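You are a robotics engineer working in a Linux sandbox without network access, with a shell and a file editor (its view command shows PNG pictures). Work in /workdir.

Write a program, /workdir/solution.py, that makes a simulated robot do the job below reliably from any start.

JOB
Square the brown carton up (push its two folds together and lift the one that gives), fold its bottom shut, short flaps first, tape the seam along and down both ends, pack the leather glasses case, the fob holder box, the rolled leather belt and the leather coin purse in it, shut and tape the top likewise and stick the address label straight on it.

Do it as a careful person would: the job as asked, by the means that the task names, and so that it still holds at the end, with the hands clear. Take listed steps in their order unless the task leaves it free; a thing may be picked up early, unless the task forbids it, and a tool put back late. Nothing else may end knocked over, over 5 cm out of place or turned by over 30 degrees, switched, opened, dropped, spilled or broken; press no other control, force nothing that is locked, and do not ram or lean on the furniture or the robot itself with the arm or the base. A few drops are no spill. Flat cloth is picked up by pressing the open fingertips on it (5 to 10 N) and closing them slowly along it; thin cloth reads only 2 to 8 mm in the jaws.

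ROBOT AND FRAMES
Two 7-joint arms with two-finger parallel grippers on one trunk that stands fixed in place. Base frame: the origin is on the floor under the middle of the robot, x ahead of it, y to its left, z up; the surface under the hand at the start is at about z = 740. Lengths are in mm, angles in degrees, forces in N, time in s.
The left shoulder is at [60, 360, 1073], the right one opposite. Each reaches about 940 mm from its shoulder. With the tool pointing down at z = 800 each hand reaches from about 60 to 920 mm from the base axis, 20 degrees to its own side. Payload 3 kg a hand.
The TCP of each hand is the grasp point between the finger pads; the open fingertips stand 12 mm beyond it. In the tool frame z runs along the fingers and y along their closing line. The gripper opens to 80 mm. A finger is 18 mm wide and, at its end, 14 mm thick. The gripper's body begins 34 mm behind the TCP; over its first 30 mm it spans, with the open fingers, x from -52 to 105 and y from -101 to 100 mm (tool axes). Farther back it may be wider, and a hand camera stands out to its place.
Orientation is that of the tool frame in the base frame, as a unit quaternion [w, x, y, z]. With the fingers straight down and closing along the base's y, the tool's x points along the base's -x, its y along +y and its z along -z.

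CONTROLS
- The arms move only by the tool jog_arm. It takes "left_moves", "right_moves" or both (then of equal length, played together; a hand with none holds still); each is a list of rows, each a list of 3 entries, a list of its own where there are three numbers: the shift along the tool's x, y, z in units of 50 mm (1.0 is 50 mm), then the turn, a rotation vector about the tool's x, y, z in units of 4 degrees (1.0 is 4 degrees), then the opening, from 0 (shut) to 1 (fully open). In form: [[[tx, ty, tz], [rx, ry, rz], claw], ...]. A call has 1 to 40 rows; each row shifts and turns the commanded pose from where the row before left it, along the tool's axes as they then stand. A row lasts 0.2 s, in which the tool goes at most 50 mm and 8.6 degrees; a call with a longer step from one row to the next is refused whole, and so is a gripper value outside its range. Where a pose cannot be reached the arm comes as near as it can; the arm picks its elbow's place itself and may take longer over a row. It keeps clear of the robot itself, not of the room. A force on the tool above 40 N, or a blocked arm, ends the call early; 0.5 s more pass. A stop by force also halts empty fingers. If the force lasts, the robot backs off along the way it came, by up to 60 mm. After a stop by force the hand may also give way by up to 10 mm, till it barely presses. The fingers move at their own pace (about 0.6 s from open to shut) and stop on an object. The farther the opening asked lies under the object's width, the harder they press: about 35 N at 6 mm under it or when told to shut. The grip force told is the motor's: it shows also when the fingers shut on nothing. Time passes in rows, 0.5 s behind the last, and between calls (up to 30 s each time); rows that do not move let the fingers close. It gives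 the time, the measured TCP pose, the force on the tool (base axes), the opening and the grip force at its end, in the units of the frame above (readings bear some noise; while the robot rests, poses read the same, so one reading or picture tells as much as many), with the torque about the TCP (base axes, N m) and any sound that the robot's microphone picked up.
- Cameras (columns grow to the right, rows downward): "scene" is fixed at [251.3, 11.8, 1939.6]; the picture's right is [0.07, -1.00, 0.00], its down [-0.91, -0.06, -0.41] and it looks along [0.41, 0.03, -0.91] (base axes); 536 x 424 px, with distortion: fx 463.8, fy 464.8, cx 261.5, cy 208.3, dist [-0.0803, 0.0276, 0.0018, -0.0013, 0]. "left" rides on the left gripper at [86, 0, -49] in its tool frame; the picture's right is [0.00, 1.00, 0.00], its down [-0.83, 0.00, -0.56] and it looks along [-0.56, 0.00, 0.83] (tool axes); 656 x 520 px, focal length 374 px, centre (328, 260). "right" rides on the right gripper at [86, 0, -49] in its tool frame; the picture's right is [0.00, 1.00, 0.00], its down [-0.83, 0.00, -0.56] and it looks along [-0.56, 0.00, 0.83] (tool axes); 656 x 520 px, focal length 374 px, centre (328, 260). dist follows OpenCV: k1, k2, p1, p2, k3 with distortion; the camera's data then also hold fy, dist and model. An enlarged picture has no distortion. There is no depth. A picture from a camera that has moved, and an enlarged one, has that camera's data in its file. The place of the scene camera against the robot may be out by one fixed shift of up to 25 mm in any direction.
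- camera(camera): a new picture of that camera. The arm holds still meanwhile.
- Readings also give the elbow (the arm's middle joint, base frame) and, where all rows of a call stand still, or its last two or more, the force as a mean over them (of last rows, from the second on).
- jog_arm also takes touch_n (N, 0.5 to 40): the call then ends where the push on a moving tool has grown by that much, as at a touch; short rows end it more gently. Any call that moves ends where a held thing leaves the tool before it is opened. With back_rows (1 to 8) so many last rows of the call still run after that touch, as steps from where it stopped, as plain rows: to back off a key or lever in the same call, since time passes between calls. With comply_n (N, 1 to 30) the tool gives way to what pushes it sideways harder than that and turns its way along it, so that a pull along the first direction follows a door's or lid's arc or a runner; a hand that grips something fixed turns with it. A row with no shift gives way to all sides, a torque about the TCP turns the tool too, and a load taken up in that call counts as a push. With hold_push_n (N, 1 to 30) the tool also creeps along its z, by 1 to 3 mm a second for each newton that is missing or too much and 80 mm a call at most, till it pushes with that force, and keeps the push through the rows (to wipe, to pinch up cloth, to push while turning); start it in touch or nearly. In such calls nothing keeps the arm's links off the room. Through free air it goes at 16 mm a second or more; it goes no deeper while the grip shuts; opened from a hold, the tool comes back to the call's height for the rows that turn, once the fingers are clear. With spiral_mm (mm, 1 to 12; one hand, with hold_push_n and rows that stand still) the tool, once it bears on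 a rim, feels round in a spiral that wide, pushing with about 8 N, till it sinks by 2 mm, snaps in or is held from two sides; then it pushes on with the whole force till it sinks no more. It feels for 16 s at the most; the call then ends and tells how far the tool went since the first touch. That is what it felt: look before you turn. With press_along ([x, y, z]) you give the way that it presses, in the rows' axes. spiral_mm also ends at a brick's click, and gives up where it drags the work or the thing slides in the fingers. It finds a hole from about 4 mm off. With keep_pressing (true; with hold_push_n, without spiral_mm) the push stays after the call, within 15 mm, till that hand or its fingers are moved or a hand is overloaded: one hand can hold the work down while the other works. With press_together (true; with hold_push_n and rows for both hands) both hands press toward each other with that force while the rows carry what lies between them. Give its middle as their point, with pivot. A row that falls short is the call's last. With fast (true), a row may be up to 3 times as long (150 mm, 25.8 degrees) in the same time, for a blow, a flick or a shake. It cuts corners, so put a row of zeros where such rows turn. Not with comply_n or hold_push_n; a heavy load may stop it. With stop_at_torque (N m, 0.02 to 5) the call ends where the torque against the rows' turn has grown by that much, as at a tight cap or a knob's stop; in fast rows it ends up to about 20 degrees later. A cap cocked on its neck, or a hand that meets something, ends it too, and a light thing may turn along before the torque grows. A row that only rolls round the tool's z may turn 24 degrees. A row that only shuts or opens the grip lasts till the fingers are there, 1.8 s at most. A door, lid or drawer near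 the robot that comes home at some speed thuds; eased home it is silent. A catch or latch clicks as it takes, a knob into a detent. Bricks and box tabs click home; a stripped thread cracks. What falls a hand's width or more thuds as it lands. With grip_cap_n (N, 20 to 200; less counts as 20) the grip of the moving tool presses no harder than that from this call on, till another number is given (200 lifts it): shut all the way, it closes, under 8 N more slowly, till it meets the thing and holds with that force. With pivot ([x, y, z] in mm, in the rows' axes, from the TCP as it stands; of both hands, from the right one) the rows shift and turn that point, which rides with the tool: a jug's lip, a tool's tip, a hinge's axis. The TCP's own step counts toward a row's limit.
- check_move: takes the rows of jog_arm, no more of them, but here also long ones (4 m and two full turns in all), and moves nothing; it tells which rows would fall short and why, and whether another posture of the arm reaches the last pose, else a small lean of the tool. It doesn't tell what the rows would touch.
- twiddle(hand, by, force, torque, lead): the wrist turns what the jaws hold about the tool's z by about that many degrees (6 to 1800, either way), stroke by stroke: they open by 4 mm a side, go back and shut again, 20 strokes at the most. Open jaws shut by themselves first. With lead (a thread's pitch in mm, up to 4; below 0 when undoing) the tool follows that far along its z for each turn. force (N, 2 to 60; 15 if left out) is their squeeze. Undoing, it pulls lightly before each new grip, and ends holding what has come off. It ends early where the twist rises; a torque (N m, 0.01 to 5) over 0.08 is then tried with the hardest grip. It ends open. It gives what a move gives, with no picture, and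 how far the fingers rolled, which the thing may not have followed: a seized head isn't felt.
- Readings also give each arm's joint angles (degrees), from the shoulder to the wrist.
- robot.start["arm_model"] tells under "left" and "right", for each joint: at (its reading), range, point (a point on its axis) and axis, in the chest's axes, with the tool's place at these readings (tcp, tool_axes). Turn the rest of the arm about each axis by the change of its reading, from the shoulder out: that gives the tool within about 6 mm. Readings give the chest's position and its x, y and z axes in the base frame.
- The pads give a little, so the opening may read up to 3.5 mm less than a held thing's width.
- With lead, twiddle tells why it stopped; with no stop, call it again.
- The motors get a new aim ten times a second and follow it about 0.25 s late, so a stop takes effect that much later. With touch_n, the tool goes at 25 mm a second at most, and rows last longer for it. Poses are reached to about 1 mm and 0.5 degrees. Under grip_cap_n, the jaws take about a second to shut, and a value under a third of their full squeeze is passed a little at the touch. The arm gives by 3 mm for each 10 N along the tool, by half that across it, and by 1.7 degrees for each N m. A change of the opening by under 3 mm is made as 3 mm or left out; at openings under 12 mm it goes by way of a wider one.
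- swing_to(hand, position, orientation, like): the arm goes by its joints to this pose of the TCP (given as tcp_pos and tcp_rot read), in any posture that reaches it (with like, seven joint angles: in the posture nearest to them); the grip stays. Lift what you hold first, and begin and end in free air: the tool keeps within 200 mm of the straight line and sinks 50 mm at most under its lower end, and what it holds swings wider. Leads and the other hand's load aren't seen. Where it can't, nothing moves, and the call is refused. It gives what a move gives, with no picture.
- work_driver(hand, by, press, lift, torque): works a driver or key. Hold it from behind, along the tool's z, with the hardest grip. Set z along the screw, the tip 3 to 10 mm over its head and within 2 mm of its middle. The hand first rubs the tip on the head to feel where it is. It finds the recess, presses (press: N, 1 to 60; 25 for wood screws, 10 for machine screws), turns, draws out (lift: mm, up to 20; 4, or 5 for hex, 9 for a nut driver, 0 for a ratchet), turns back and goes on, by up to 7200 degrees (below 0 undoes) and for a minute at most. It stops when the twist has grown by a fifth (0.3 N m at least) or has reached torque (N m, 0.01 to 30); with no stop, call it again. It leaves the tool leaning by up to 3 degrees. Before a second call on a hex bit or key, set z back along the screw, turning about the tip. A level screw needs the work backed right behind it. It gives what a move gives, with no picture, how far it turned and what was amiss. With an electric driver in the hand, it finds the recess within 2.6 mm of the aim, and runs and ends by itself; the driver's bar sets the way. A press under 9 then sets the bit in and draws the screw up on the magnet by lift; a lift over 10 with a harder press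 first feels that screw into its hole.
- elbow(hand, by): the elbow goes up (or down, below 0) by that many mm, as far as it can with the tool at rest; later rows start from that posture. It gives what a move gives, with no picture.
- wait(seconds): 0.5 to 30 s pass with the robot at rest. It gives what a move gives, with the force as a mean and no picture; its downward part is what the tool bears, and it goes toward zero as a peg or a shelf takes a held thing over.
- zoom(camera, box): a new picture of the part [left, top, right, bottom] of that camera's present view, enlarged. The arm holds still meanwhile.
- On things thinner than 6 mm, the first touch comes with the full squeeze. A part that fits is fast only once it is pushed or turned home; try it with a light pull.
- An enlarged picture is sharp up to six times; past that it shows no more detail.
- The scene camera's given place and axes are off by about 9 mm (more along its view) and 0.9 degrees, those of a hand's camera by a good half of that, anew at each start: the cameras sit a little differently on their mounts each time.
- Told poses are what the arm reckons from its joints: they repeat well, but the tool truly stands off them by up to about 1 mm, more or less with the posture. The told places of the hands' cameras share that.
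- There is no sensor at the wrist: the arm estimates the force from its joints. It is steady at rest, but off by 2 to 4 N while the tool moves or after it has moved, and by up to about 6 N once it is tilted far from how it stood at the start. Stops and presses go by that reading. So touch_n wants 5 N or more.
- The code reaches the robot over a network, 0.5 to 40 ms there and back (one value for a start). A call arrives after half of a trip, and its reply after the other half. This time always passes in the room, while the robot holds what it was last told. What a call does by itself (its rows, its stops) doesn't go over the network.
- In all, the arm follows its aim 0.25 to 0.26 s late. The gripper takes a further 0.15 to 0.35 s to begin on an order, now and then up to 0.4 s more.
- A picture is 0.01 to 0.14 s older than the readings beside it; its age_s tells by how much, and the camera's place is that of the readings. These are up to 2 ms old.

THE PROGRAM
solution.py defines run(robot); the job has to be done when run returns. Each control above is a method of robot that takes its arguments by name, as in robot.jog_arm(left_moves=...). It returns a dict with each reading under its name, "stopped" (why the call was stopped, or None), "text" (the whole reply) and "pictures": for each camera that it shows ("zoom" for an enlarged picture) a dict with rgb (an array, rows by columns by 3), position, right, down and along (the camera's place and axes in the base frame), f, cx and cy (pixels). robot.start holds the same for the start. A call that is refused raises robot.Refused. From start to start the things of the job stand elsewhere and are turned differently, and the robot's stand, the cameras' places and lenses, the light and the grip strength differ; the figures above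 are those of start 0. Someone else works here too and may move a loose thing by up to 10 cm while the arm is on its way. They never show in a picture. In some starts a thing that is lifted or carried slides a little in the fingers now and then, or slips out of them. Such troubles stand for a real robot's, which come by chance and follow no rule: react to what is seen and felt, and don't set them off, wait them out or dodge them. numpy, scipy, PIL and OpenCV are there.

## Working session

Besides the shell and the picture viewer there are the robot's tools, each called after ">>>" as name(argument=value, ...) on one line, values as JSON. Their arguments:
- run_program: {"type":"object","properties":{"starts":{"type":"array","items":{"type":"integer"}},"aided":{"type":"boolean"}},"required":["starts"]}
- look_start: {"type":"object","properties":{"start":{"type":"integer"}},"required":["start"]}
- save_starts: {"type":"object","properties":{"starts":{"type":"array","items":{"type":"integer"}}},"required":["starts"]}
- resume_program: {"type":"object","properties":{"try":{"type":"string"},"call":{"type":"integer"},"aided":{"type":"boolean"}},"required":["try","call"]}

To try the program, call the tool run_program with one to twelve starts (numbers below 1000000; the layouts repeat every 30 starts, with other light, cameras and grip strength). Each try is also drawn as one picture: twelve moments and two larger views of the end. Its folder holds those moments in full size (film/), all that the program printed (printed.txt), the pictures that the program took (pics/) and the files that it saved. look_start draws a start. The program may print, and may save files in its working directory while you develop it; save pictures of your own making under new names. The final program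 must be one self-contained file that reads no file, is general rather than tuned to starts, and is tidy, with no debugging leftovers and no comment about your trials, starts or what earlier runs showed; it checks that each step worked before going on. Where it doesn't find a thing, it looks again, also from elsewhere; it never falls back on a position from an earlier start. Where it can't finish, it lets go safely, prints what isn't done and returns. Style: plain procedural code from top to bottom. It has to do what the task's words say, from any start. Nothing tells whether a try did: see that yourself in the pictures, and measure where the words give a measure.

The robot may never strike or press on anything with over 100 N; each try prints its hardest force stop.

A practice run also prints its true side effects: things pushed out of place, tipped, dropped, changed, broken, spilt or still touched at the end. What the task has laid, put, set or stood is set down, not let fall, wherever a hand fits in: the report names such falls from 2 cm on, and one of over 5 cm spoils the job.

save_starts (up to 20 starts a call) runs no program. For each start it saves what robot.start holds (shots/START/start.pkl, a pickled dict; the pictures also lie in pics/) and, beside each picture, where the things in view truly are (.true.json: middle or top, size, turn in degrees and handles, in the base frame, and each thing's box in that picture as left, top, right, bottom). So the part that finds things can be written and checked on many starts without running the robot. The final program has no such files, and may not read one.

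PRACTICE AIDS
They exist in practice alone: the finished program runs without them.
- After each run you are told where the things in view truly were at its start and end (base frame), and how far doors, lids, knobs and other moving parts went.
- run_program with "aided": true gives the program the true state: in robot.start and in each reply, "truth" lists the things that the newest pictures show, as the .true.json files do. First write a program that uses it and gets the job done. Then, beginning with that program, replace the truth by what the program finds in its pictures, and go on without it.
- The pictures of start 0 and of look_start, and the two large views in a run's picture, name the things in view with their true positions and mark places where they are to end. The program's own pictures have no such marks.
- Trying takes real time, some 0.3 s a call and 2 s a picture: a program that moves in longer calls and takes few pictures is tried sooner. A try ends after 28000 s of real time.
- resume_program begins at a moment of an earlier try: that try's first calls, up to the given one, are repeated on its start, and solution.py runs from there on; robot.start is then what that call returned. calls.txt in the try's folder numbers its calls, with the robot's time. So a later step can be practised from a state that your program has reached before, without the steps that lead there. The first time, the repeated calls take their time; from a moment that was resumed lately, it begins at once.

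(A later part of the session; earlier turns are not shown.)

```bash
cd /workdir; cat src/6_shut.py src/hook.py; cat dev/mk.sh; cat dev/x4.py; cat dev/x3.py
```

```text
# ---------------------------------------------------------------- folding an end shut
# At a flap, a fingertip's place is (inward, up) from the flap's hinge.

def carton_axes(values):
    return vec(values[0], values[1], 0), heading(values[2]), heading(values[2] + 90)


def at_long_flap(hand, values, level, inward, up, lean=30):
    """Pose of a hand's shut fingertips at the long flap on its side."""
    middle, seam, left = carton_axes(values)
    side = SIDE[hand]
    point = middle + side * (WIDE / 2 - inward) * left + (5 - 25 * side) * seam + (level + LONG_HINGE + up) * Z
    return (*by_tip(point, tool(-Z * cos(lean) - side * left * sin(lean), side * seam)), 0)


def fold_short_flaps(values, level, depth):
    """Each hand bends one short flap beyond level with the inner one of its open fingers."""
    middle, seam, left = carton_axes(values)

    def fingers(inward, up, lean=0, sink=0):
        moment = {}
        for hand, end in (LEFT, -1), (RIGHT, 1):
            point = middle + end * ((LONG / 2 - inward) * seam - 15 * left)
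            point[2] = level + SHORT_HINGE + up - sink * depth[hand]
            rotation = turn(seam, 12 * end) @ turn(left, -lean * (end > 0)) @ tool(-Z, -end * seam)
            moment[hand] = (*by_tip(point, rotation, y=47), 1)
        return moment

    withdraw()
    move(**fingers(-24, 105, 15))
    move(**fingers(-24, 60, 15), step=25)
    move(**in_step([fingers(-5, 56, 15), fingers(12, 30, 10), fingers(26, 3), fingers(31, 0, sink=1)]), step=6)
    move(**in_step([fingers(24, 30), fingers(5, 100, 15)]), step=15)


def on_flap_edge(hand, values, level, fold, depth):
    """Pose of a hand whose shut fingertips bear on the free edge of the long flap on its side."""
    middle, seam, left = carton_axes(values)
    side = SIDE[hand]
    point = middle + side * (WIDE / 2 + CARD / 2 * cos(fold) - FLAP * sin(fold)) * left
    point += 42 * seam * (hand == RIGHT)
    point[2] = level + LONG_HINGE + FLAP * cos(fold) + np.interp(fold, [0, 60, 90], [0, CARD, CARD + 5])
    rotation = tool(-Z * cos(28) - side * left * sin(28), side * seam)
    return (*by_tip(point + depth * rotation[:, 2], rotation, x=-2), 0)


def fold_long_flaps(values, level, depth):
    """The left hand keeps both short flaps down while the right long flap goes over them; then the left one.

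    The long flaps are pressed on their edges, so that the push also holds the carton to the table."""
    middle, seam, left = carton_axes(values)

    def holding(along, up, tilt=0, aside=24):
        point = middle + aside * left + along * seam + (level + SHORT_HINGE + up) * Z
        return (*by_tip(point, turn(seam, -14) @ turn(left, tilt) @ tool(-Z, seam)), 1)

    def backing(gap, up):
        point = middle - (WIDE / 2 + CARD + gap) * left + (level + LONG_HINGE + up) * Z
        return (*by_tip(point, tool(-Z * cos(28) + left * sin(28), -seam), x=-9), 1)

    def stroke(hand, folds, press=3):
        return [on_flap_edge(hand, values, level, fold, press) for fold in folds]

    withdraw()
    move(left=holding(8, 125, 15), right=stroke(RIGHT, [values[4]], -60))
    move(left=holding(8, 64, 15), right=stroke(RIGHT, [values[4]], -12), step=20)
    go(LEFT, [holding(-7, 38, 15), holding(0, 10, 5), holding(0, -depth)], step=5, sweep=3, rest=1)
    go(RIGHT, stroke(RIGHT, np.linspace(values[4], 41, 6)), step=4)
    go(LEFT, [holding(0, 18, 0, 30), holding(0, 45, 0, 46), holding(0, 100, 0, 54), *stroke(LEFT, [values[6]], -60)], step=20)
    go(RIGHT, stroke(RIGHT, [50, 60, 70, 80, 90]) + stroke(RIGHT, [90], 8), step=4, rest=1)
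    go(RIGHT, stroke(RIGHT, [75, 60, 45], -2) + stroke(RIGHT, [35], -35), step=10)
    go(RIGHT, [backing(25, 80), backing(15, -20)], step=25)
    go(RIGHT, backing(0, -20), step=8)
    go(LEFT, stroke(LEFT, [values[6]], -12), step=20)
    go(LEFT, stroke(LEFT, np.linspace(values[6], 90, 10)) + stroke(LEFT, [90], 8), step=4, rest=1)
    go(LEFT, stroke(LEFT, [75, 60, 45], -2) + stroke(LEFT, [40], -60), step=10)
    go(RIGHT, backing(30, 0), step=15)


def shut_end(values, level):
    """Fold the upper flaps, short ones first. Gives the carton's values afterwards."""
    full = level == UPRIGHT
    fold_short_flaps(values, level, {LEFT: 11, RIGHT: 2} if full else {LEFT: 13, RIGHT: 13})
    values = find_standing(level, vec(*values[:5], 53, values[6], 53))
    fold_long_flaps(values, level, 4 if full else 11)
    return find_standing(level, vec(*values[:4], 50, 87, 50, 87))


# ---------------------------------------------------------------- taping

GUN_GRIP = vec(-38, -18, 0), tool(vec(sin(25), 0, -cos(25)), -Y)    # the hand's pose in the gun's frame


def on_gun(at, back=0):
    """The hand's pose on the gun where it lies, or so far back along the fingers."""
    rotation = turn(Z, at[2])
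    place = vec(at[0], at[1], GUN_LEVEL) + rotation @ (GUN_GRIP[0] - back * GUN_GRIP[1][:, 2])
    return place, rotation @ GUN_GRIP[1]


def with_roller(point, seam, lean):
    """The hand's pose that has the gun's roller at a point, its handle leaning toward the robot."""
    ahead, side = -Z * cos(lean) + seam * sin(lean), Z * sin(lean) + seam * cos(lean)
    axes = np.column_stack([ahead, side, np.cross(ahead, side)])
    return point + axes @ (bot.gun_grip[0] - ROLLER), axes @ bot.gun_grip[1]


def pick_gun():
    swing(RIGHT, on_gun(GUN.at, 260), [10, 10, 1, 115, 0, 50, -170])
    go(RIGHT, (*on_gun(GUN.at, 130), 0.7), rest=1)
    GUN.at, quality = locate(GUN, [take(RIGHT)], (560, 900, -480, -100))
    go(RIGHT, on_gun(GUN.at, 50))
    go(RIGHT, on_gun(GUN.at), step=12)
    grip(RIGHT, 0)
    if not 15 < opening(RIGHT) < 28:
        raise Failed('the tape gun was missed')
    bot.gun_grip = GUN_GRIP
    take(RIGHT)
    go(RIGHT, shifted(RIGHT, 50 * Z), step=15, rest=1)
    take(RIGHT)


def return_gun():
    place, rotation = on_gun(GUN.at)
    go(RIGHT, with_roller(vec(640, -250, 880), X, 0))
    go(RIGHT, [(place + 200 * Z, rotation), (place + 20 * Z, rotation)], step=30)
    go(RIGHT, (place, rotation), step=6, rest=1)
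    grip(RIGHT, 0.6)
    go(RIGHT, on_gun(GUN.at, 120), step=25)


def lay_tape(values, level):
    """Roll tape up the far wall, along the seam and down the near wall, and cut it there."""
    middle, seam, left = carton_axes(values)
    top, wall = level + LONG_HINGE + CARD + 1, LONG / 2 + CARD

    def roller(along, up, lean=0):
        return with_roller(middle + along * seam + (top + up) * Z, seam, lean)

    def holding(along, up, aside=0):
        point = middle + along * seam + aside * left + (top + up) * Z
        return (*by_tip(point, turn(left, -12) @ tool(-Z, left), x=9), 1)

    go(RIGHT, [shifted(RIGHT, 170 * Z), with_roller(vec(740, -190, top + 30), seam, 10)])
    go(LEFT, [holding(-75, 120), holding(-75, 62)])
    go(LEFT, holding(-75, -5), step=8)
    go(RIGHT, [roller(wall + 25, 20, 10), roller(wall + 20, -40)], rest=1)
    take(RIGHT)
    go(RIGHT, roller(wall + 7, -40), step=3, rest=2)
    go(RIGHT, [roller(wall + 7, -5)] + [roller(wall + 8 * cos(a), 8 * sin(a)) for a in (0, 30, 60, 90)]
       + [roller(60, 7)], step=4)
    go(LEFT, [holding(-75, 50), holding(-20, 90, 230)], step=30)
    go(RIGHT, [roller(-20, 7, 25), roller(-96, 7, 38)], step=6, sweep=3)
    go(LEFT, [holding(55, 60, 180), holding(55, 25)])
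    go(LEFT, holding(55, -7), step=8)
    go(RIGHT, [roller(-wall - 8 * sin(a), 8 * cos(a), 38 + a / 13) for a in (0, 30, 60, 90)]
       + [roller(-wall - 8, -76, 45)], step=4, sweep=2)
    bot.heard = ''
    for lean in 38, 34, 30:
        go(RIGHT, roller(-wall - 9.5, -76, lean), step=4, sweep=2, rest=2)
        if 'snap' in bot.heard:
            break
    go(RIGHT, [roller(-wall - 35, -72, 36), roller(-wall - 35, 40, 30)], step=12)
    go(LEFT, [holding(55, 50), holding(0, 120, 330)], step=30)


def tape_end(values, level):
    withdraw()
    ready(LEFT)
    pick_gun()
    lay_tape(values, level)
    return_gun()
    return find_standing(level, vec(*values[:4], 90, 90, 90, 90))




# ================================================================ development hooks (never in the final build)
import pickle, os, time, sys
from PIL import Image
np.set_printoptions(precision=1, suppress=True, linewidth=170)
D = SimpleNamespace(n=0, truth={}, fresh={}, seen=[], log=None, verbose=False, t0=0)
def log(*a):
    print(*a, file=D.log); D.log.flush()
def note(r):
    if r.get('truth') is not None and r.get('pictures'):
        D.seen = []
        for t in r['truth']:
            n = t['name'].replace('brown carton ', ''); D.truth[n] = D.fresh[n] = t; D.seen.append(n)
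_command, _move, _take, _swing = command, move, take, swing
def command(name, **kw):
    D.n += 1
    r = _command(name, **kw); note(r)
    odd = [l[:170] for l in r['text'].split('\n') if 'heard' in l or 'reach' in l or 'stopped' in l]
    if odd and name != 'check_move' and odd != ['heard: rip']: log('  !', D.n, odd)
    return r
def caller():
    f = sys._getframe(2)
    while f.f_code.co_name in ('go', 'grip', 'move', 'ready', 'overhead', 'take', 'swing', 'split') or f.f_code.co_name.startswith('<'): f = f.f_back
    return '%s:%d' % (f.f_code.co_name, f.f_lineno)
def margin(h):
    q = np.array(bot.reading[h + '_joint angles']); lo = np.array([-164, -99, -164, 6, -164, -33, -209]); hi = np.array([164, 99, 164, 174, 164, 179, 119])
    return np.minimum(q - lo, hi - q).min()
def move(step=45, sweep=8, rest=0, **paths):
    who = caller()
    try: _move(step, sweep, rest, **paths)
    except Failed:
        log('  FAIL', who, *[np.round(bot.reading[h + '_joint angles']).astype(int) for h in paths], *[pose(h)[0] for h in paths], 'F', *[force(h) for h in paths]); raise
    for h in paths:
        e = pose(h)[0] - bot.aim[h][0]; m = margin(h)
        if D.verbose or np.linalg.norm(e) > 2.5 or m < 4:
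            log('%d %s %s (%.0f %.0f %.0f) e(%.0f %.0f %.0f) F(%.0f %.0f %.0f) o%.0f' % (D.n, who, h[0], *pose(h)[0], *e, *force(h), opening(h)), np.round(bot.reading[h + '_joint angles']).astype(int) if m < 8 else '')
def take(camera):
    p = _take(camera)
    pickle.dump(dict(pic=vars(p), who=caller(), truth={n: D.truth[n] for n in D.seen}, fix=bot.fix, reading={k: v for k, v in bot.reading.items() if k not in ('pictures', 'truth', 'arm_model')}), open('p_%03d.pkl' % D.n, 'wb'))
    return p
def joints(): log('  q', *[np.round(bot.reading[h + '_joint angles']).astype(int) for h in SIDE])
def state(tag=''):
    o = []
    for n in D.seen:
        t = D.truth[n]
        if 'now' in t and abs(t['now']) > 1.5 and (n not in ('left wall', 'right wall') or 'back wall' not in D.seen): o.append('%s=%d' % (''.join(w[0] for w in n.split()), t['now']))
        elif n == 'brown carton': o.append('@%d,%d,%d y%s t%s' % (*t['centre'], t.get('yaw'), t.get('tilt')))
    log('  ##', D.n, tag, ' '.join(sorted(o)))
def peek(name, c=(680, 0, 800), rad=260):
    if not hasattr(D, 'scene'): D.scene = (bot.robot.start.get('pictures') or {}).get('scene') or command('camera', camera='scene')['pictures']['scene']
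    q = D.scene; d = vec(*c) - q['position']; u = vec(q['cx'], q['cy']) + q['f'] * vec(d @ q['right'], d @ q['down']) / (d @ q['along']); k = min(211, rad * q['f'] / np.linalg.norm(d)) * vec(1.26, 1)
    u = np.clip(u, k, vec(536, 424) - k); r = command('zoom', camera='scene', box=[int(e) for e in (*(u - k), *(u + k))])
    Image.fromarray(np.uint8(next(iter(r['pictures'].values()))['rgb'])).save('s_%s.png' % name); state(name)
def snap(h, name): Image.fromarray(take(h).rgb).save('s_%s.png' % name)
def keep():
    pickle.dump(dict(fix=bot.fix, green=bot.green, at={t.name: t.at for t in THINGS}), open('state.pkl', 'wb'))
def restore(run):
    import glob
    d = pickle.load(open(glob.glob('/workdir/runs/%03d_*' % run)[0] + '/state.pkl', 'rb')); bot.fix, bot.green = d['fix'], d['green']
    for t in THINGS: t.at = d['at'][t.name]
THINGS = BOARD, GUN, LABEL, CASE, FOB_BOX, BELT, PURSE
TN = {'order board': 'order board', 'tape gun': 'red tape gun', 'address label': 'address label', 'glasses case': 'leather glasses case', 'fob holder box': 'fob holder box', 'belt': 'rolled leather belt', 'coin purse': 'leather coin purse'}
_locate, _find_lying, _find_standing = locate, find_lying, find_standing
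def locate(item, *a, **k):
    at, q = _locate(item, *a, **k); t = D.truth.get(TN[item.name])
    log('  see', D.n, item.name, at, 'q%.1f' % q, *(['err', vec(*(at[:2] - t['centre'][:2]), wrap(at[2] - t['yaw'] - (90 if item in (BOARD, LABEL) else 0), item.period) * (item is not BELT))] if t else []))
    return at, q
def find_lying(*a, **k):
    v = _find_lying(*a, **k); t = D.truth.get('brown carton'); keep()
    log('  see', D.n, 'lying', v, 'q%.1f' % bot.quality, *(['err', v - vec(*t['centre'][:2], t['yaw'] + 90, 180 - D.truth['back wall']['now'])] if t and 'back wall' in D.truth else []))
    return v
def find_standing(*a, **k):
    D.fresh = {}; v = _find_standing(*a, **k); t = D.fresh; keep(); o = []
    for a, b in (('brown carton', 'back wall'), ('left wall', 'right wall')):
        if a in t and b in t: o = ['err', v[:2] - (vec(*t[a]['centre']) + t[b]['centre'])[:2] / 2]
    if 'brown carton' in t: o += ['yaw %.1f' % wrap(v[2] - t['brown carton']['yaw'], 180)]
    if 'back wall' in t: o += ['ang %.0f' % (180 - t['back wall']['now'])]
    log('  see', D.n, 'standing', np.round(v).astype(int), 'q%.1f' % bot.quality, *o, *['%s=%d' % (''.join(w[0] for w in n.split()[:2]), t[n]['now']) for n in sorted(t) if 'flap' in n and abs(t[n]['now']) > 2])
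    return v
def dev_begin(robot):
    D.log = open('log.txt', 'w'); D.t0 = time.time()
    bot.robot, bot.reading = robot, robot.start; note(robot.start)
    for h in SIDE:
        bot.aim[h] = pose(h); bot.claw[h] = 0 if robot.start[h + '_gripper_force'] > 5 else min(1, opening(h) / 80)
    bot.fix = {c: np.zeros(6) for c in SIDE}
def run(robot):
    dev_begin(robot)
    try: main()
    except Failed as e:
        log('FAILED', e); peek('fail', rad=400)
    log('real s %.0f robot s %.0f calls %d' % (time.time() - D.t0, bot.reading['t'], D.n))
_move1 = move
def stepwise(on=True):
    """split every move into one call per waypoint, with a log line and truth for each"""
    global move
    def split(step=45, sweep=8, rest=0, **paths):
        paths = {h: p if isinstance(p, list) else [p] for h, p in paths.items()}
        for k in range(max(map(len, paths.values()))):
            _move1(step, sweep, rest, **{h: p[min(k, len(p) - 1)] for h, p in paths.items()})
            if on == 2: command('camera', camera='scene'); state()
    move = split if on else _move1; D.verbose = bool(on)
def dry(fn, *a, **k):
    """run a step without moving: collect its waypoints and give them to check_move"""
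    global move, take, swing
    saved = move, take, swing, dict(bot.aim), dict(bot.claw); seq = {h: [] for h in SIDE}; who = []
    def rec(step=45, sweep=8, rest=0, **paths):
        paths = {h: p if isinstance(p, list) else [p] for h, p in paths.items()}; n = max(map(len, paths.values()))
        for i in sorted({*range(0, n, max(1, n // 3)), n - 1}):
            for h in SIDE:
                if h in paths: bot.aim[h] = paths[h][min(i, len(paths[h]) - 1)][:2]
                seq[h].append(bot.aim[h])
            who.append(caller())
    move = rec; take = lambda h: None; swing = lambda h, g, j: rec(**{h: g})
    try: fn(*a, **k)
    finally: move, take, swing, bot.aim, bot.claw = saved
    rows, _ = plan_rows({h: s[:40] for h, s in seq.items()}, 1e4, 1e4)
    r = command('check_move', **{h + '_moves': rows[h] for h in SIDE})
    return r['text'], who
from scipy.optimize import nnls
def gjk(a, b):
    if np.linalg.norm(a.mean(0) - b.mean(0)) > 330: return 200.
    d = (a[:, None] - b[None]).reshape(-1, 3); w, _ = nnls(np.vstack([d.T, 3e3 * np.ones(len(d))]), vec(0, 0, 0, 3e3), maxiter=2000)
    return np.linalg.norm(w @ d / w.sum())
def fine_hand(p, R, claw):
    o = {'slab': np.vstack([block(38, 200, -36, -34), block(52, 204, -85, -60), block(62, 120, -104, -100)]), 'box': block(24, 30, -82, -46, -41), 'cam': block(30, 26, -81, -47, 90), 'arm': block(60, 26, -100, -80, 55), 'wrist': drum(46, -260, -104)[::1]}
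    for s in 1, -1: o['f%d' % s] = np.vstack([block(18, 14, 10, 12, 0, s * (claw * 40 + 7)), block(21, 26, -34, -20, 0, s * (claw * 40 + 13))])
    return {k: v @ R.T + p for k, v in o.items()}
def clearance(L, R_):
    a, b = fine_hand(*L), fine_hand(*R_)
    return min((gjk(u, v), i, j) for i, u in a.items() for j, v in b.items())
def offline(fn, *a, **k):
    """run a step on paper: least hand-to-hand clearance of each move"""
    global move, take, swing
    saved = move, take, swing, dict(bot.aim), dict(bot.claw)
    def rec(step=45, sweep=8, rest=0, **paths):
        paths = {h: p if isinstance(p, list) else [p] for h, p in paths.items()}; best = (999,)
        for i in range(max(map(len, paths.values()))):
            old = dict(bot.aim)
            for h in paths:
                g = paths[h][min(i, len(paths[h]) - 1)]; bot.aim[h] = g[:2]; bot.claw[h] = g[2] if len(g) > 2 else bot.claw[h]
            for f in (.25, .5, .75, 1):
                st = [(old[h][0] + f * (bot.aim[h][0] - old[h][0]), old[h][1] @ turn(turn_between(old[h][1], bot.aim[h][1]), f), bot.claw[h]) for h in SIDE]
                best = min(best, (*clearance(*st), i + f))
        if best[0] < 40: print('%s gap %.0f L.%s R.%s at %.2f' % (caller(), *best))
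    move = rec; take = lambda h: None; swing = lambda h, g, j: rec(**{h: g})
    try: fn(*a, **k)
    finally: move, take, swing, bot.aim, bot.claw = saved
#!/bin/bash
# dev build: src parts + hook + experiment -> solution.py
cd /workdir; cat src/[0-9]_*.py src/hook.py "$@" > solution.py; python3 -m py_compile solution.py
def main():
    survey(); keep()
    v=stand_up(*open_carton())
    v=square_carton(v); peek('square')
    v=shut_end(v,BOTTOM_UP); peek('shut')
    D.verbose=True
    v=tape_end(v,BOTTOM_UP); peek('taped')
def main():
    restore(61)
    v=square_carton(vec(642,-5,90,38,0,0,0,0)); peek('square')
    v=shut_end(v,BOTTOM_UP); peek('shut')
    D.verbose=True
    v=tape_end(v,BOTTOM_UP); peek('taped')
```

```bash
cd /workdir; cat tmp/v3.py; cat dev/off.py dev/show.py dev/paper.py; ls runs | tail -30
```

```text
exec(open('/workdir/dev/off.py').read())
def gm(hx,hy,r,x0,x1,y,w): return [drum(r,28,29,hx,hy), np.vstack([block(x1-x0,w,-9,9,(x0+x1)/2,y),block(x1-x0-6,w-8,-14,14,(x0+x1)/2,y)])]
data=[]
for r,fixn in ((50,None),(61,None),(53,None),(65,None)):
    ns=numbers(r); fx=load(r,ns[-1]).fix
    for n in ns:
        p=load(r,n,fx); t=p.truth.get('red tape gun')
        if p.camera=='right' and t and t['centre'][2]==769 and (p.who.startswith('calib') or (p.who.startswith('pick') and p.place[2]>900)): data.append((r,n,p,evidence(p,'red'),t))
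print([(d[0],d[1]) for d in data])
def cost(v): return sum(mismatch([(p,e)],placed([s+GUN_LEVEL*Z for s in gm(*v)],*t['centre'][:2],t['yaw'])) for _,_,p,e,t in data)
v=vec(38.5,7.5,38,-153,-21,-18,22)
res=minimize(cost,v,method='Nelder-Mead',options=dict(initial_simplex=v+np.vstack([0*v,2*np.eye(7)]),xatol=.05,fatol=1e9,maxfev=500)); print(res.x)
GUN.shape=gm(*res.x)
for r in 50,61,53,65:
    d=[x for x in data if x[0]==r]; at,q=locate(GUN,[x[2] for x in d],(560,900,-480,-100)); print(r,len(d),err(GUN,at,{'red tape gun':d[0][4]}),q)
"""offline helpers: exec this"""
import glob,pickle,json,time,sys,os
for _f in sorted(glob.glob('/workdir/src/[0-9]_*.py')): exec(compile(open(_f).read(),_f,'exec'))
sys.path.insert(0,'/workdir/tmp'); sys.path.insert(0,'/workdir/dev'); from mont import mont
from PIL import Image
np.set_printoptions(precision=1,suppress=True,linewidth=190)
def rundir(r): return glob.glob('/workdir/runs/%03d_*'%r)[0]
def load(r,n,fix=None):
    d=pickle.load(open(rundir(r)+'/p_%03d.pkl'%n,'rb')); p=SimpleNamespace(**d['pic']); bot.reading=d['reading']
    p.hands=[s for h in SIDE for s in hand_shape(h)[3 if h==p.camera else 0:]]
    p.truth=d['truth']; p.who=d['who']; p.n=n; p.fix=d['fix']
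    return corrected(p,(fix or d['fix'])[p.camera])
def numbers(r): return sorted(int(f[-7:-4]) for f in glob.glob(rundir(r)+'/p_*.pkl'))
def outline(p,*shapes,img=None):
    im=(p.rgb if img is None else img).copy()
    for sh,c in zip(shapes,[(255,255,0),(0,255,255),(255,0,255)]*9):
        cs,_=cv2.findContours(cover(p,sh),cv2.RETR_LIST,cv2.CHAIN_APPROX_NONE); cv2.drawContours(im,cs,-1,c,1)
    return Image.fromarray(im)
def evimg(e): return np.dstack([np.uint8(127+127*e)]*3)
TN={'order board':'order board','tape gun':'red tape gun','address label':'address label','glasses case':'leather glasses case','fob holder box':'fob holder box','belt':'rolled leather belt','coin purse':'leather coin purse'}
def err(item,at,T):
    t=T[TN[item.name]]; yaw=t['yaw']+(90 if item in(BOARD,LABEL) else 0)
    return vec(at[0]-t['centre'][0],at[1]-t['centre'][1],wrap(at[2]-yaw,item.period) if item is not BELT else 0)
#!/usr/bin/env python3
"""show.py [-r run] [-c cols] [-s scale] names... : log + montage of the last run"""
import sys,glob,os,argparse
sys.path.insert(0,'/workdir/tmp'); from mont import mont
a=argparse.ArgumentParser(); a.add_argument('-r'); a.add_argument('-c',type=int,default=3); a.add_argument('-s',type=float,default=.7); a.add_argument('-q',action='store_true'); a.add_argument('-t',type=int,default=60); a.add_argument('n',nargs='*'); a=a.parse_args()
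d=sorted(glob.glob('/workdir/runs/%s*'%(a.r or '')),key=lambda p:int(os.path.basename(p).split('_')[0]))[-1]
print(d)
if not a.q and os.path.exists(d+'/log.txt'): print(''.join(open(d+'/log.txt').readlines()[-a.t:]))
fs=[f for n in a.n for f in sorted(glob.glob(d+'/s_'+n+'.png'))] if a.n else sorted(glob.glob(d+'/s_*.png'))
if fs: mont(fs,'/workdir/tmp/m.png',a.c,a.s,labels=[os.path.basename(f)[2:-4] for f in fs])
"""offline: exec this; gives src + hook with hands at their sides"""
import glob,sys
for _f in sorted(glob.glob('/workdir/src/[0-9]_*.py'))+['/workdir/src/hook.py']: exec(compile(open(_f).read(),_f,'exec'))
sys.path.insert(0,'/workdir/dev'); sys.path.insert(0,'/workdir/tmp')
for h in SIDE: bot.aim[h]=(vec(620,240*SIDE[h],1100),down(-65*SIDE[h])); bot.claw[h]=1
036_start27
037_start27
038_start27
039_start27
040_start27
041_start27
042_start27
043_start27
044_start27
045_start27
046_start27
047_start19
048_start19
049_start19
050_start19
051_start19
052_start19
053_start19
054_start19
055_start19
056_start19
057_start19
058_start19
059_start19
060_start19
061_start4
062_start4
063_start4
064_start4
065_start4
```

```bash
cd /workdir; cat dev/tp.py; cat dev/e14.py dev/e15.py dev/e17.py dev/e18.py dev/e19.py
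```

```text
ROLLER=V(142,-51,0)
def box_truth():
    t=S.truth['brown carton']; w=S.truth['back wall']
    a,b=V(*t['centre']),V(*w['centre']); s=rot(Z,t['yaw'])@X
    if s[0]<0: s=-s
    M=(a+b)/2; return V(M[0],M[1],0),s,np.cross(Z,s)
def gun_fit(tag=''):
    t=S.truth['red tape gun']; p,R=pose(R_)
    c=R.T@(V(*t['centre'])-p); d=c-R.T@(V(*t['handles'][0])-p)
    x=unit(d*[1,0,1]); y=-Y; G=np.column_stack([x,y,np.cross(x,y)])
    S.GR=G.T; S.GP=-G.T@c
    log('  gun',tag,'gam %.1f'%np.degrees(np.arctan2(x[2],x[0])),S.GP,'d',d,'F',force(R_),'T',S.r['right_torque'])
def gun_pose(roller,travel,th):
    a=np.radians(th); x=-Z*np.cos(a)+travel*np.sin(a); y=-Z*np.sin(a)-travel*np.cos(a)
    G=np.column_stack([x,y,np.cross(x,y)])
    return V(*roller)+G@(S.GP-ROLLER),G@S.GR
def tapes():
    for n in S.seen:
        if 'tape' in n and n!='red tape gun': log('   ',S.truth[n])
def fp(e,M,s,z,roll,lean,gap):
    w=np.cross(Z,s); zt=-e*w
    R=rot(s,e*lean)@rot(w,roll)@frame(zt,np.cross(zt,-Z))
    tip=M+Z*z+e*w*(73.5+gap+9*sind(lean))
    return tip-R@V(0,0,12),R,1
def main():
    swing(R_,V(640,-260,1050),rot(Z,150)@DOWN,[10,10,1,115,0,50,-140])
    peek('0',rad=330)
    M,s,w=box_truth(); T=911
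    go(R_,M+s*105+Z*945,frame(-Z,-w),1); snap('right','far'); 
    move(right=(V(600,-300,1050),rot(Z,90)@DOWN))
    move(left=[(V(560,300,1050),DOWN,1),(M-s*130+Z*960,frame(-Z,w),1)]); snap('left','near'); 
    go(L,V(600,350,1050),DOWN)
    def both(z,roll,lean,gap,M=M,s=s): return dict(left=fp(1,M,s,z,roll,lean,gap),right=fp(-1,M,s,z,roll,lean,gap))
    b=both(950,0,22,70)
    swing(L,*b['left'][:2],[-3,55,15,80,52,75,-130]); swing(R_,*b['right'][:2],[1,36,19,115,105,43,-150])
    move(**both(852,0,22,25),tag='pre'); move(**both(852,0,22,-5),step=4,tag='sq',hold=2); peek('1',rad=330)
    M1=V(670,0,0); s1=rot(Z,-10)@X
    move(**both(930,0,0,-5,M1,s1),step=15,turn=4,tag='up'); peek('2',rad=330)
    for a in (60,120,180): move(**both(930,a,0,-5,M1,s1),turn=6,tag='r%d'%a)
    peek('3',rad=330); joints()
    move(**both(860,180,22,-5,M1,s1),step=15,turn=4,tag='dn'); snap('scene'); state()
    move(**both(800,180,22,-5,M1,s1),step=8,tag='dn',hold=2); peek('4',rad=330)
    move(**both(800,180,22,25,M1,s1),step=6); move(**both(950,180,22,70,M1,s1)); peek('5',rad=330)
def fp(e,M,s,z,roll,lean,gap):
    w=np.cross(Z,s); zt=-e*w
    R=rot(s,e*lean)@rot(w,roll)@frame(zt,np.cross(zt,-Z))
    tip=M+Z*z+e*w*(73.5+gap+9*sind(lean))
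    return tip-R@V(0,0,12),R,1
def main():
    peek('0',rad=330)
    M,s,w=box_truth(); T=911
    def both(z,roll,lean,gap,M=M,s=s): return dict(left=fp(1,M,s,z,roll,lean,gap),right=fp(-1,M,s,z,roll,lean,gap))
    def st(): snap('scene'); state()
    g=-9
    move(**both(852,0,22,g),step=4,tag='sq',hold=2); st()
    M1=V(670,0,0); s1=rot(Z,-10)@X
    move(**both(890,0,22,g),step=10,tag='up'); st()
    move(**both(930,0,22,g,M1,s1),step=10,turn=3,tag='up'); st()
    move(**both(930,0,11,g,M1,s1),step=10,turn=2,tag='ln'); st()
    move(**both(930,0,0,g,M1,s1),step=10,turn=2,tag='ln'); st()
    move(left=[fp(1,M1,s1,930,a,0,g) for a in (60,120,180)],right=[fp(-1,M1,s1,930,a,0,g) for a in (60,120,180)],turn=6,tag='r'); st()
    move(**both(930,180,11,g,M1,s1),step=10,turn=2,tag='ln'); st()
    move(**both(930,180,22,g,M1,s1),step=10,turn=2,tag='ln'); st()
    move(**both(830,180,22,g,M1,s1),step=10,tag='dn'); st()
    move(**both(798,180,22,g,M1,s1),step=5,tag='dn',hold=2); st()
    move(**both(798,180,22,25,M1,s1),step=6); move(**both(950,180,22,70,M1,s1)); peek('5',rad=330)
def main():
    peek('0',(700,120,800),330)
    M,s,w=box_truth(); log(M,s)
    swing(R_,V(600,-280,1020),rot(Z,80)@DOWN,[10,5,1,120,0,50,-70]); swing(L,V(600,300,1020),rot(Z,-100)@DOWN,[0,0,1,125,0,50,-100])
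    def long(e,u,h,lean=30,ds=0):
        z=-Z*cosd(lean)-e*w*sind(lean); R=frame(z,e*s)
        return M+e*w*(70-u)+s*ds+Z*(840+h)-R@V(0,0,12),R,0
    def both(u,h,le=20): return dict(left=long(1,u,h,le,-20),right=long(-1,u,h,le,20))
    move(**both(18,110)); move(**both(18,55),step=10,tag='in')
    for a in (0,30,60,90,110,125):
        r=np.interp(a,[0,90,125],[55,48,42]); move(**both(-r*sind(a)+9*cosd(a),r*cosd(a)+4*sind(a)),step=6,tag='sp%d'%a)
    peek('1')
    move(**both(-40,30),step=10); move(**both(-40,130)); move(right=(V(600,-280,1020),DOWN),left=(V(620,300,1000),DOWN,1)); peek('2',(700,120,800),330)
    M,s,w=box_truth()
    t=S.truth['leather glasses case']; c=V(*t['centre']); a=rot(Z,t['yaw'])@X
    R=frame(-Z,np.cross(Z,a))
    if R[1,0]<0: R=frame(-Z,-np.cross(Z,a))
    p=V(c[0],c[1],776-10+12)
    go(L,p+Z*80,R,.9); go(L,p,step=15,tag='at'); grip(L,0,hold=2,tag='g'); shift(L,[0,0,200],step=20,tag='up'); snap('left','3'); log(S.truth['leather glasses case'])
    R=frame(-Z,w); p=M+s*8+Z*800
    go(L,p+Z*180,R); go(L,p+Z*90); S.strict=False
    for h in (60,40,25,15,5):
        go(L,p+Z*h,step=5,tag='dn%d'%h,hold=2); snap('scene'); state()
    snap('left','4'); log(S.truth['leather glasses case'])
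    grip(L,.8,hold=2); go(L,p+Z*180,step=15); snap('left','5'); log(S.truth['leather glasses case']); go(L,V(620,300,1000)); peek('6')
def lab(tag):
    t=S.truth['address label']; log('  lab',tag,{k:v for k,v in t.items() if k not in('name','box')},force(R_),S.r['right_opening'])
def main():
    peek('0',(720,-200,800),330)
    t=S.truth['address label']; c=V(*t['centre']); d=rot(Z,t['yaw'])@Y; T=45
    R=frame(d*cosd(T)-Z*sind(T),-(d*sind(T)+Z*cosd(T))); log(R[:,0])
    if R[1,0]>0: R=frame(R[:,2],-R[:,1])
    p=c-d*(57-17)-R[:,2]*12
    go(R_,V(600,-400,1020),DOWN,.45)
    swing(R_,p-R[:,2]*80,R,[0,10,1,125,0,0,90*0]); snap('right','1'); 
    go(R_,p,step=8,tag='at'); snap('right','2'); lab('at'); grip(R_,0,hold=2,tag='g'); snap('right','3'); lab('g')
    for k,dd in enumerate((-d*10+Z*10,-d*20+Z*20,-d*30+Z*30,-d*40+Z*40)):
        shift(R_,dd,step=4,tag='peel',hold=2); snap('right','4_%d'%k); lab(k)
    peek('5',(680,-400,880),200); joints()
def lab(tag):
    snap('scene'); t=S.truth['address label']; log('  lab',tag,{k:v for k,v in t.items() if k not in('name','box','size')},force(R_),S.r['right_opening'])
def main():
    S.grip[R_]=0
    peek('0',(700,-100,800),330)
    M,s,w=box_truth(); log(M,s); T=45; H=911
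    R=frame(s*cosd(T)-Z*sind(T),-(s*sind(T)+Z*cosd(T)))
    if R[:,0]@w>0: R=frame(R[:,2],-R[:,1])
    at=lambda a,h:(M+w*25+s*a+Z*(H+h),R)
    S.strict=False
    go(R_,S.cmd[R_][0]+Z*130); go(R_,*at(-10,130),tag='over'); joints(); lab('over'); snap('right','1')
    for a,h in((-10,95),(-15,85),(-30,70),(-42,50),(-50,30),(-53,22)):
        go(R_,*at(a,h),step=5,hold=2,tag='dn'); lab(h); snap('right','2_%03d'%(100-h))
    RL=frame(-Z,w); pl=lambda a,b,h:(M+w*(25+b)+s*a+Z*(H+12+h),RL,.4)
    move(left=[(V(620,300,1020),rot(Z,0)@DOWN),pl(45,100,60),pl(45,0,40)]); move(left=pl(45,0,-4),step=5,hold=2,tag='press'); lab('p')
    grip(R_,.3,hold=2); lab('open'); snap('right','3')
    shift(R_,-s*20,step=4); lab('back');snap('right','4'); shift(R_,-s*20+Z*10,step=4); lab('back'); snap('right','5')
    shift(R_,-s*40+Z*60-w*200); 
    move(left=pl(-50,0,-4),step=8,hold=2,tag='wipe'); lab('w'); move(left=pl(-50,0,80)); snap('left','6'); move(left=(V(600,350,1050),DOWN)); peek('7',rad=170); lab('end')
```

View /workdir/start0/pics/000_scene.png

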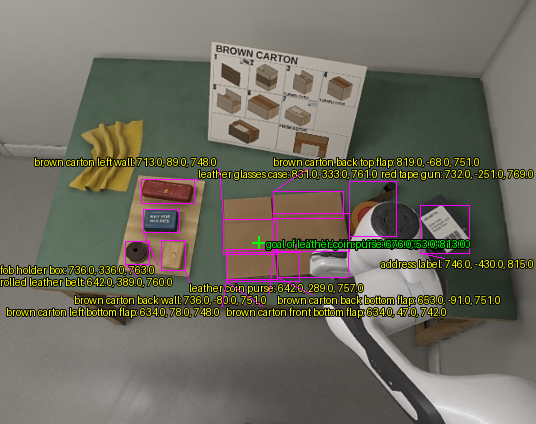

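```bash
cd /workdir; sed -i 's/for r in 50,61,53,65:/for r in 61,53,65:/' tmp/v3.py; time python3 tmp/v3.py; cat dev/e10.py dev/e11.py dev/e12.py; tail -50 runs/065_start4/log.txt
```

```text
[(61, 17), (61, 19), (61, 21), (61, 23), (61, 25), (61, 27), (53, 32), (65, 69)]
[  35.3    9.1   36.7 -152.3  -22.4  -17.3   22.3]
61 6 [-0.2  1.   0.4] 1.5386152
53 1 [-1. -1. -0.] 1.6493855
65 1 [ 0.  -0.  -0.2] 1.6652107
def main():
    peek('0',rad=330)
    M,s,w=box_truth(); log(M,s)
    t=S.truth['red tape gun']; G=rot(Z,t['yaw']); c=V(*t['centre'])
    GR=frame((sind(25),0,-cosd(25)),-Y); p,R=c+G@V(-38,-18,0),G@GR
    move(left=(V(560,250,1050),DOWN,.8),right=(V(640,-260,1020),rot(Z,90)@DOWN,.6))
    swing(R_,p-R[:,2]*150,R,[10,10,1,115,0,50,-170])
    Rh=frame(-Z,w); hold=lambda h:(M-s*70+Z*(911+h+12),Rh,.8)
    move(left=hold(70),right=(p-R[:,2]*60,R)); move(left=hold(0),right=(p,R),step=8,tag='at')
    move(left=hold(-4),step=8,tag='hold',hold=2)
    grip(R_,0,hold=3,tag='grip'); snap('right','g0'); gun_fit('0')
    shift(R_,[0,0,60],step=10,hold=3,tag='lift'); snap('right','g1'); gun_fit('1'); peek('1',rad=330)
    shift(R_,[0,-30,190]); 
    go(R_,*gun_pose(M+s*150-w*120+Z*900,-s,0),tag='up',hold=3); snap('right','g2'); gun_fit('2'); joints()
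    go(R_,*gun_pose(M+s*140+Z*861,-s,0),tag='front',hold=3);  snap('right'); gun_fit('3'); joints(); peek('2',rad=330)
def main():
    peek('0',rad=330); snap('right'); gun_fit()
    M,s,w=box_truth(); T=911
    shift(L,[0,0,-3],tag='l',hold=2)
    def at(a,z,th): return gun_pose(M+s*a+Z*z,-s,th)
    go(R_,*at(100,T-50,0),tag='touch',touch_n=5,step=4)
    a=(S.cmd[R_][0]-at(0,T-50,0)[0])@s; log('a',a)
    snap('right'); gun_fit(); tapes()
    go(R_,*at(110,T-50,0),tag='press',hold=3,step=3)
    go(R_,*at(110,T-5,0),tag='up',hold=2,step=4); snap('left','1l'); tapes()
    move(right=[at(103.5+8*cosd(b),T+8*sind(b),0) for b in (0,30,60,90)],tag='corner',step=3,hold=2); snap('left','2l'); tapes()
    go(R_,*at(60,T+7,-5),tag='top',hold=2,step=4); snap('left','3l'); tapes(); peek('3')
    move(left=[(S.cmd[L][0]+Z*50,None),(S.cmd[L][0]+Z*70+w*200,None)],step=15); peek('4'); tapes()
    go(R_,*at(-20,T+7,-25),tag='top',hold=2,step=4); peek('5'); tapes(); snap('right'); gun_fit()
def main():
    peek('0',rad=330); snap('right'); gun_fit()
    M,s,w=box_truth(); T=911
    def at(a,z,th): return gun_pose(M+s*a+Z*z,-s,th)
    R=frame(-Z*cosd(30)-w*sind(30),s); P=lambda h:(M+w*50+s*30+Z*(T+h+4.5)-R@V(0,0,12),R,1)
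    move(left=[P(60),P(10)]); move(left=P(-5),step=4,tag='l',hold=2)
    go(R_,*at(-100,T+7,-35),tag='top',hold=2,step=5); joints()
    S.strict=False
    move(right=[at(-103.5-8*sind(b),T+8*cosd(b),-35-b/9) for b in (0,30,60,90)],tag='corner',step=3,hold=2); joints()
    for z in (20,40,55):
        go(R_,*at(-111.5,T-z,-45),tag='down',hold=2,step=4); joints()
    peek('1')
    for th in (-38,-30,-22):
        go(R_,*at(-113,T-55,th),tag='tw%d'%th,hold=2,step=4,turn=2); joints()
    peek('2')
    go(R_,*at(-150,T-55,-22),tag='off',hold=2,step=4); peek('3')
    go(R_,*at(-170,T+30,-22),tag='off',hold=2,step=8); peek('4')
  see 5 standing [642  -6  90  38   1   1   1   0] q1.7 err [ 0.8 -0.4] yaw -0.1 ang 38
  see 20 standing [647  -1  44  92   0   2   2   0] q1.5 err [ 0.5 -0.8] yaw -0.9 ang 91
  see 32 standing [649 -36   1  90   4   1   0   0] q1.5 err [ 0.6 -0.9] yaw 0.5 ang 90
  ## 34 square @648,37,859 y-180.0 t90 bw=90
38 fold_short_flaps:756 l (534 -19 905) e(2 1 4) F(-0 -2 8) o80 
38 fold_short_flaps:756 r (765 -52 904) e(0 1 3) F(-0 1 5) o80 
  see 44 standing [651 -36   2  90   2  57  -1  66] q1.6 err [ 0.3 -0.2] yaw -0.1 ang 90 lb=58 rb=60
48 fold_long_flaps:791 l (650 -10 906) e(-0 -1 3) F(1 1 6) o80 
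49 fold_long_flaps:792 r (695 -66 973) e(0 0 5) F(-1 -0 7) o0 
51 fold_long_flaps:794 r (694 -39 923) e(1 -1 6) F(1 1 12) o0 
56 fold_long_flaps:799 l (652 -30 924) e(1 3 7) F(-3 7 10) o0 
  see 63 standing [654 -36   2  90  40  90  45  90] q1.7 err [ 0.2 -0.8] yaw 0.0 ang 90 bb=39 fb=45 lb=86 rb=86
  ## 64 shut @652,36,859 y-178.0 t90 bbf=39 bw=90 fbf=45 lbf=86 rbf=86
65 withdraw:500 l (606 239 1183) e(-0 -1 0) F(0 -0 1) o80 
65 withdraw:500 r (606 -240 1182) e(-0 -0 -1) F(1 1 1) o80 
68 pick_gun:834 r (630 -276 886) e(-1 -1 -1) F(0 1 -1) o56 
  see 69 tape gun [ 722.3 -252.     3.3] q1.5 err [-2.7  1.   0.3]
70 pick_gun:836 r (664 -273 815) e(0 -0 1) F(1 1 0) o56 
71 pick_gun:837 r (685 -273 770) e(-0 -1 0) F(-1 1 -0) o56 
72 pick_gun:838 r (685 -273 769) e(-0 -1 0) F(-1 0 -1) o22 
74 pick_gun:843 r (686 -272 819) e(0 -0 0) F(0 2 -5) o22 
76 lay_tape:868 r (742 -190 1123) e(1 -0 -0) F(2 4 -2) o22 
77 lay_tape:869 l (585 -39 986) e(-0 -0 0) F(1 -0 1) o80 
78 lay_tape:870 l (587 -41 927) e(1 -2 8) F(-1 -0 14) o79 
79 lay_tape:871 r (810 -31 1051) e(-0 0 0) F(2 2 -2) o22 
81 lay_tape:873 r (799 -32 1051) e(1 -1 1) F(7 2 -1) o22 
82 lay_tape:874 r (750 -34 1101) e(3 -1 4) F(12 4 -0) o26 
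  ! 83 ['heard: snap, thud, thud']
83 lay_tape:876 l (633 193 1014) e(1 0 0) F(0 0 -0) o80 
85 lay_tape:877 r (473 -44 1079) e(-1 -1 -1) F(2 3 -3) o22 
86 lay_tape:878 l (716 -35 951) e(1 -1 2) F(0 2 1) o80 
87 lay_tape:879 l (717 -35 921) e(2 -1 4) F(-0 0 2) o80 
88 lay_tape:880 r (438 -45 984) e(-1 -1 -1) F(3 4 -3) o22 
89 lay_tape:884 r (456 -44 996) e(-0 -1 -1) F(2 3 -3) o22 
90 lay_tape:884 r (467 -44 1002) e(-1 -1 -0) F(2 3 -3) o22 
  ! 91 ['right hand out of reach, approached as far as the arm can: row 4 (row 4: the arm would meet the other arm; short by 3.0 mm and 1.0 degrees)']
  FAIL lay_tape:884 [  26   -4    0  146  107   50 -175] [ 474.3  -43.5 1004. ] F [ 2.5  2.7 -2.9]
FAILED a pose was out of reach
  ## 92 fail @362,96,2 y-19.0 t0
real s 201 robot s 324 calls 92
real	0m2.519s
user	0m2.149s
sys	0m0.277s
```

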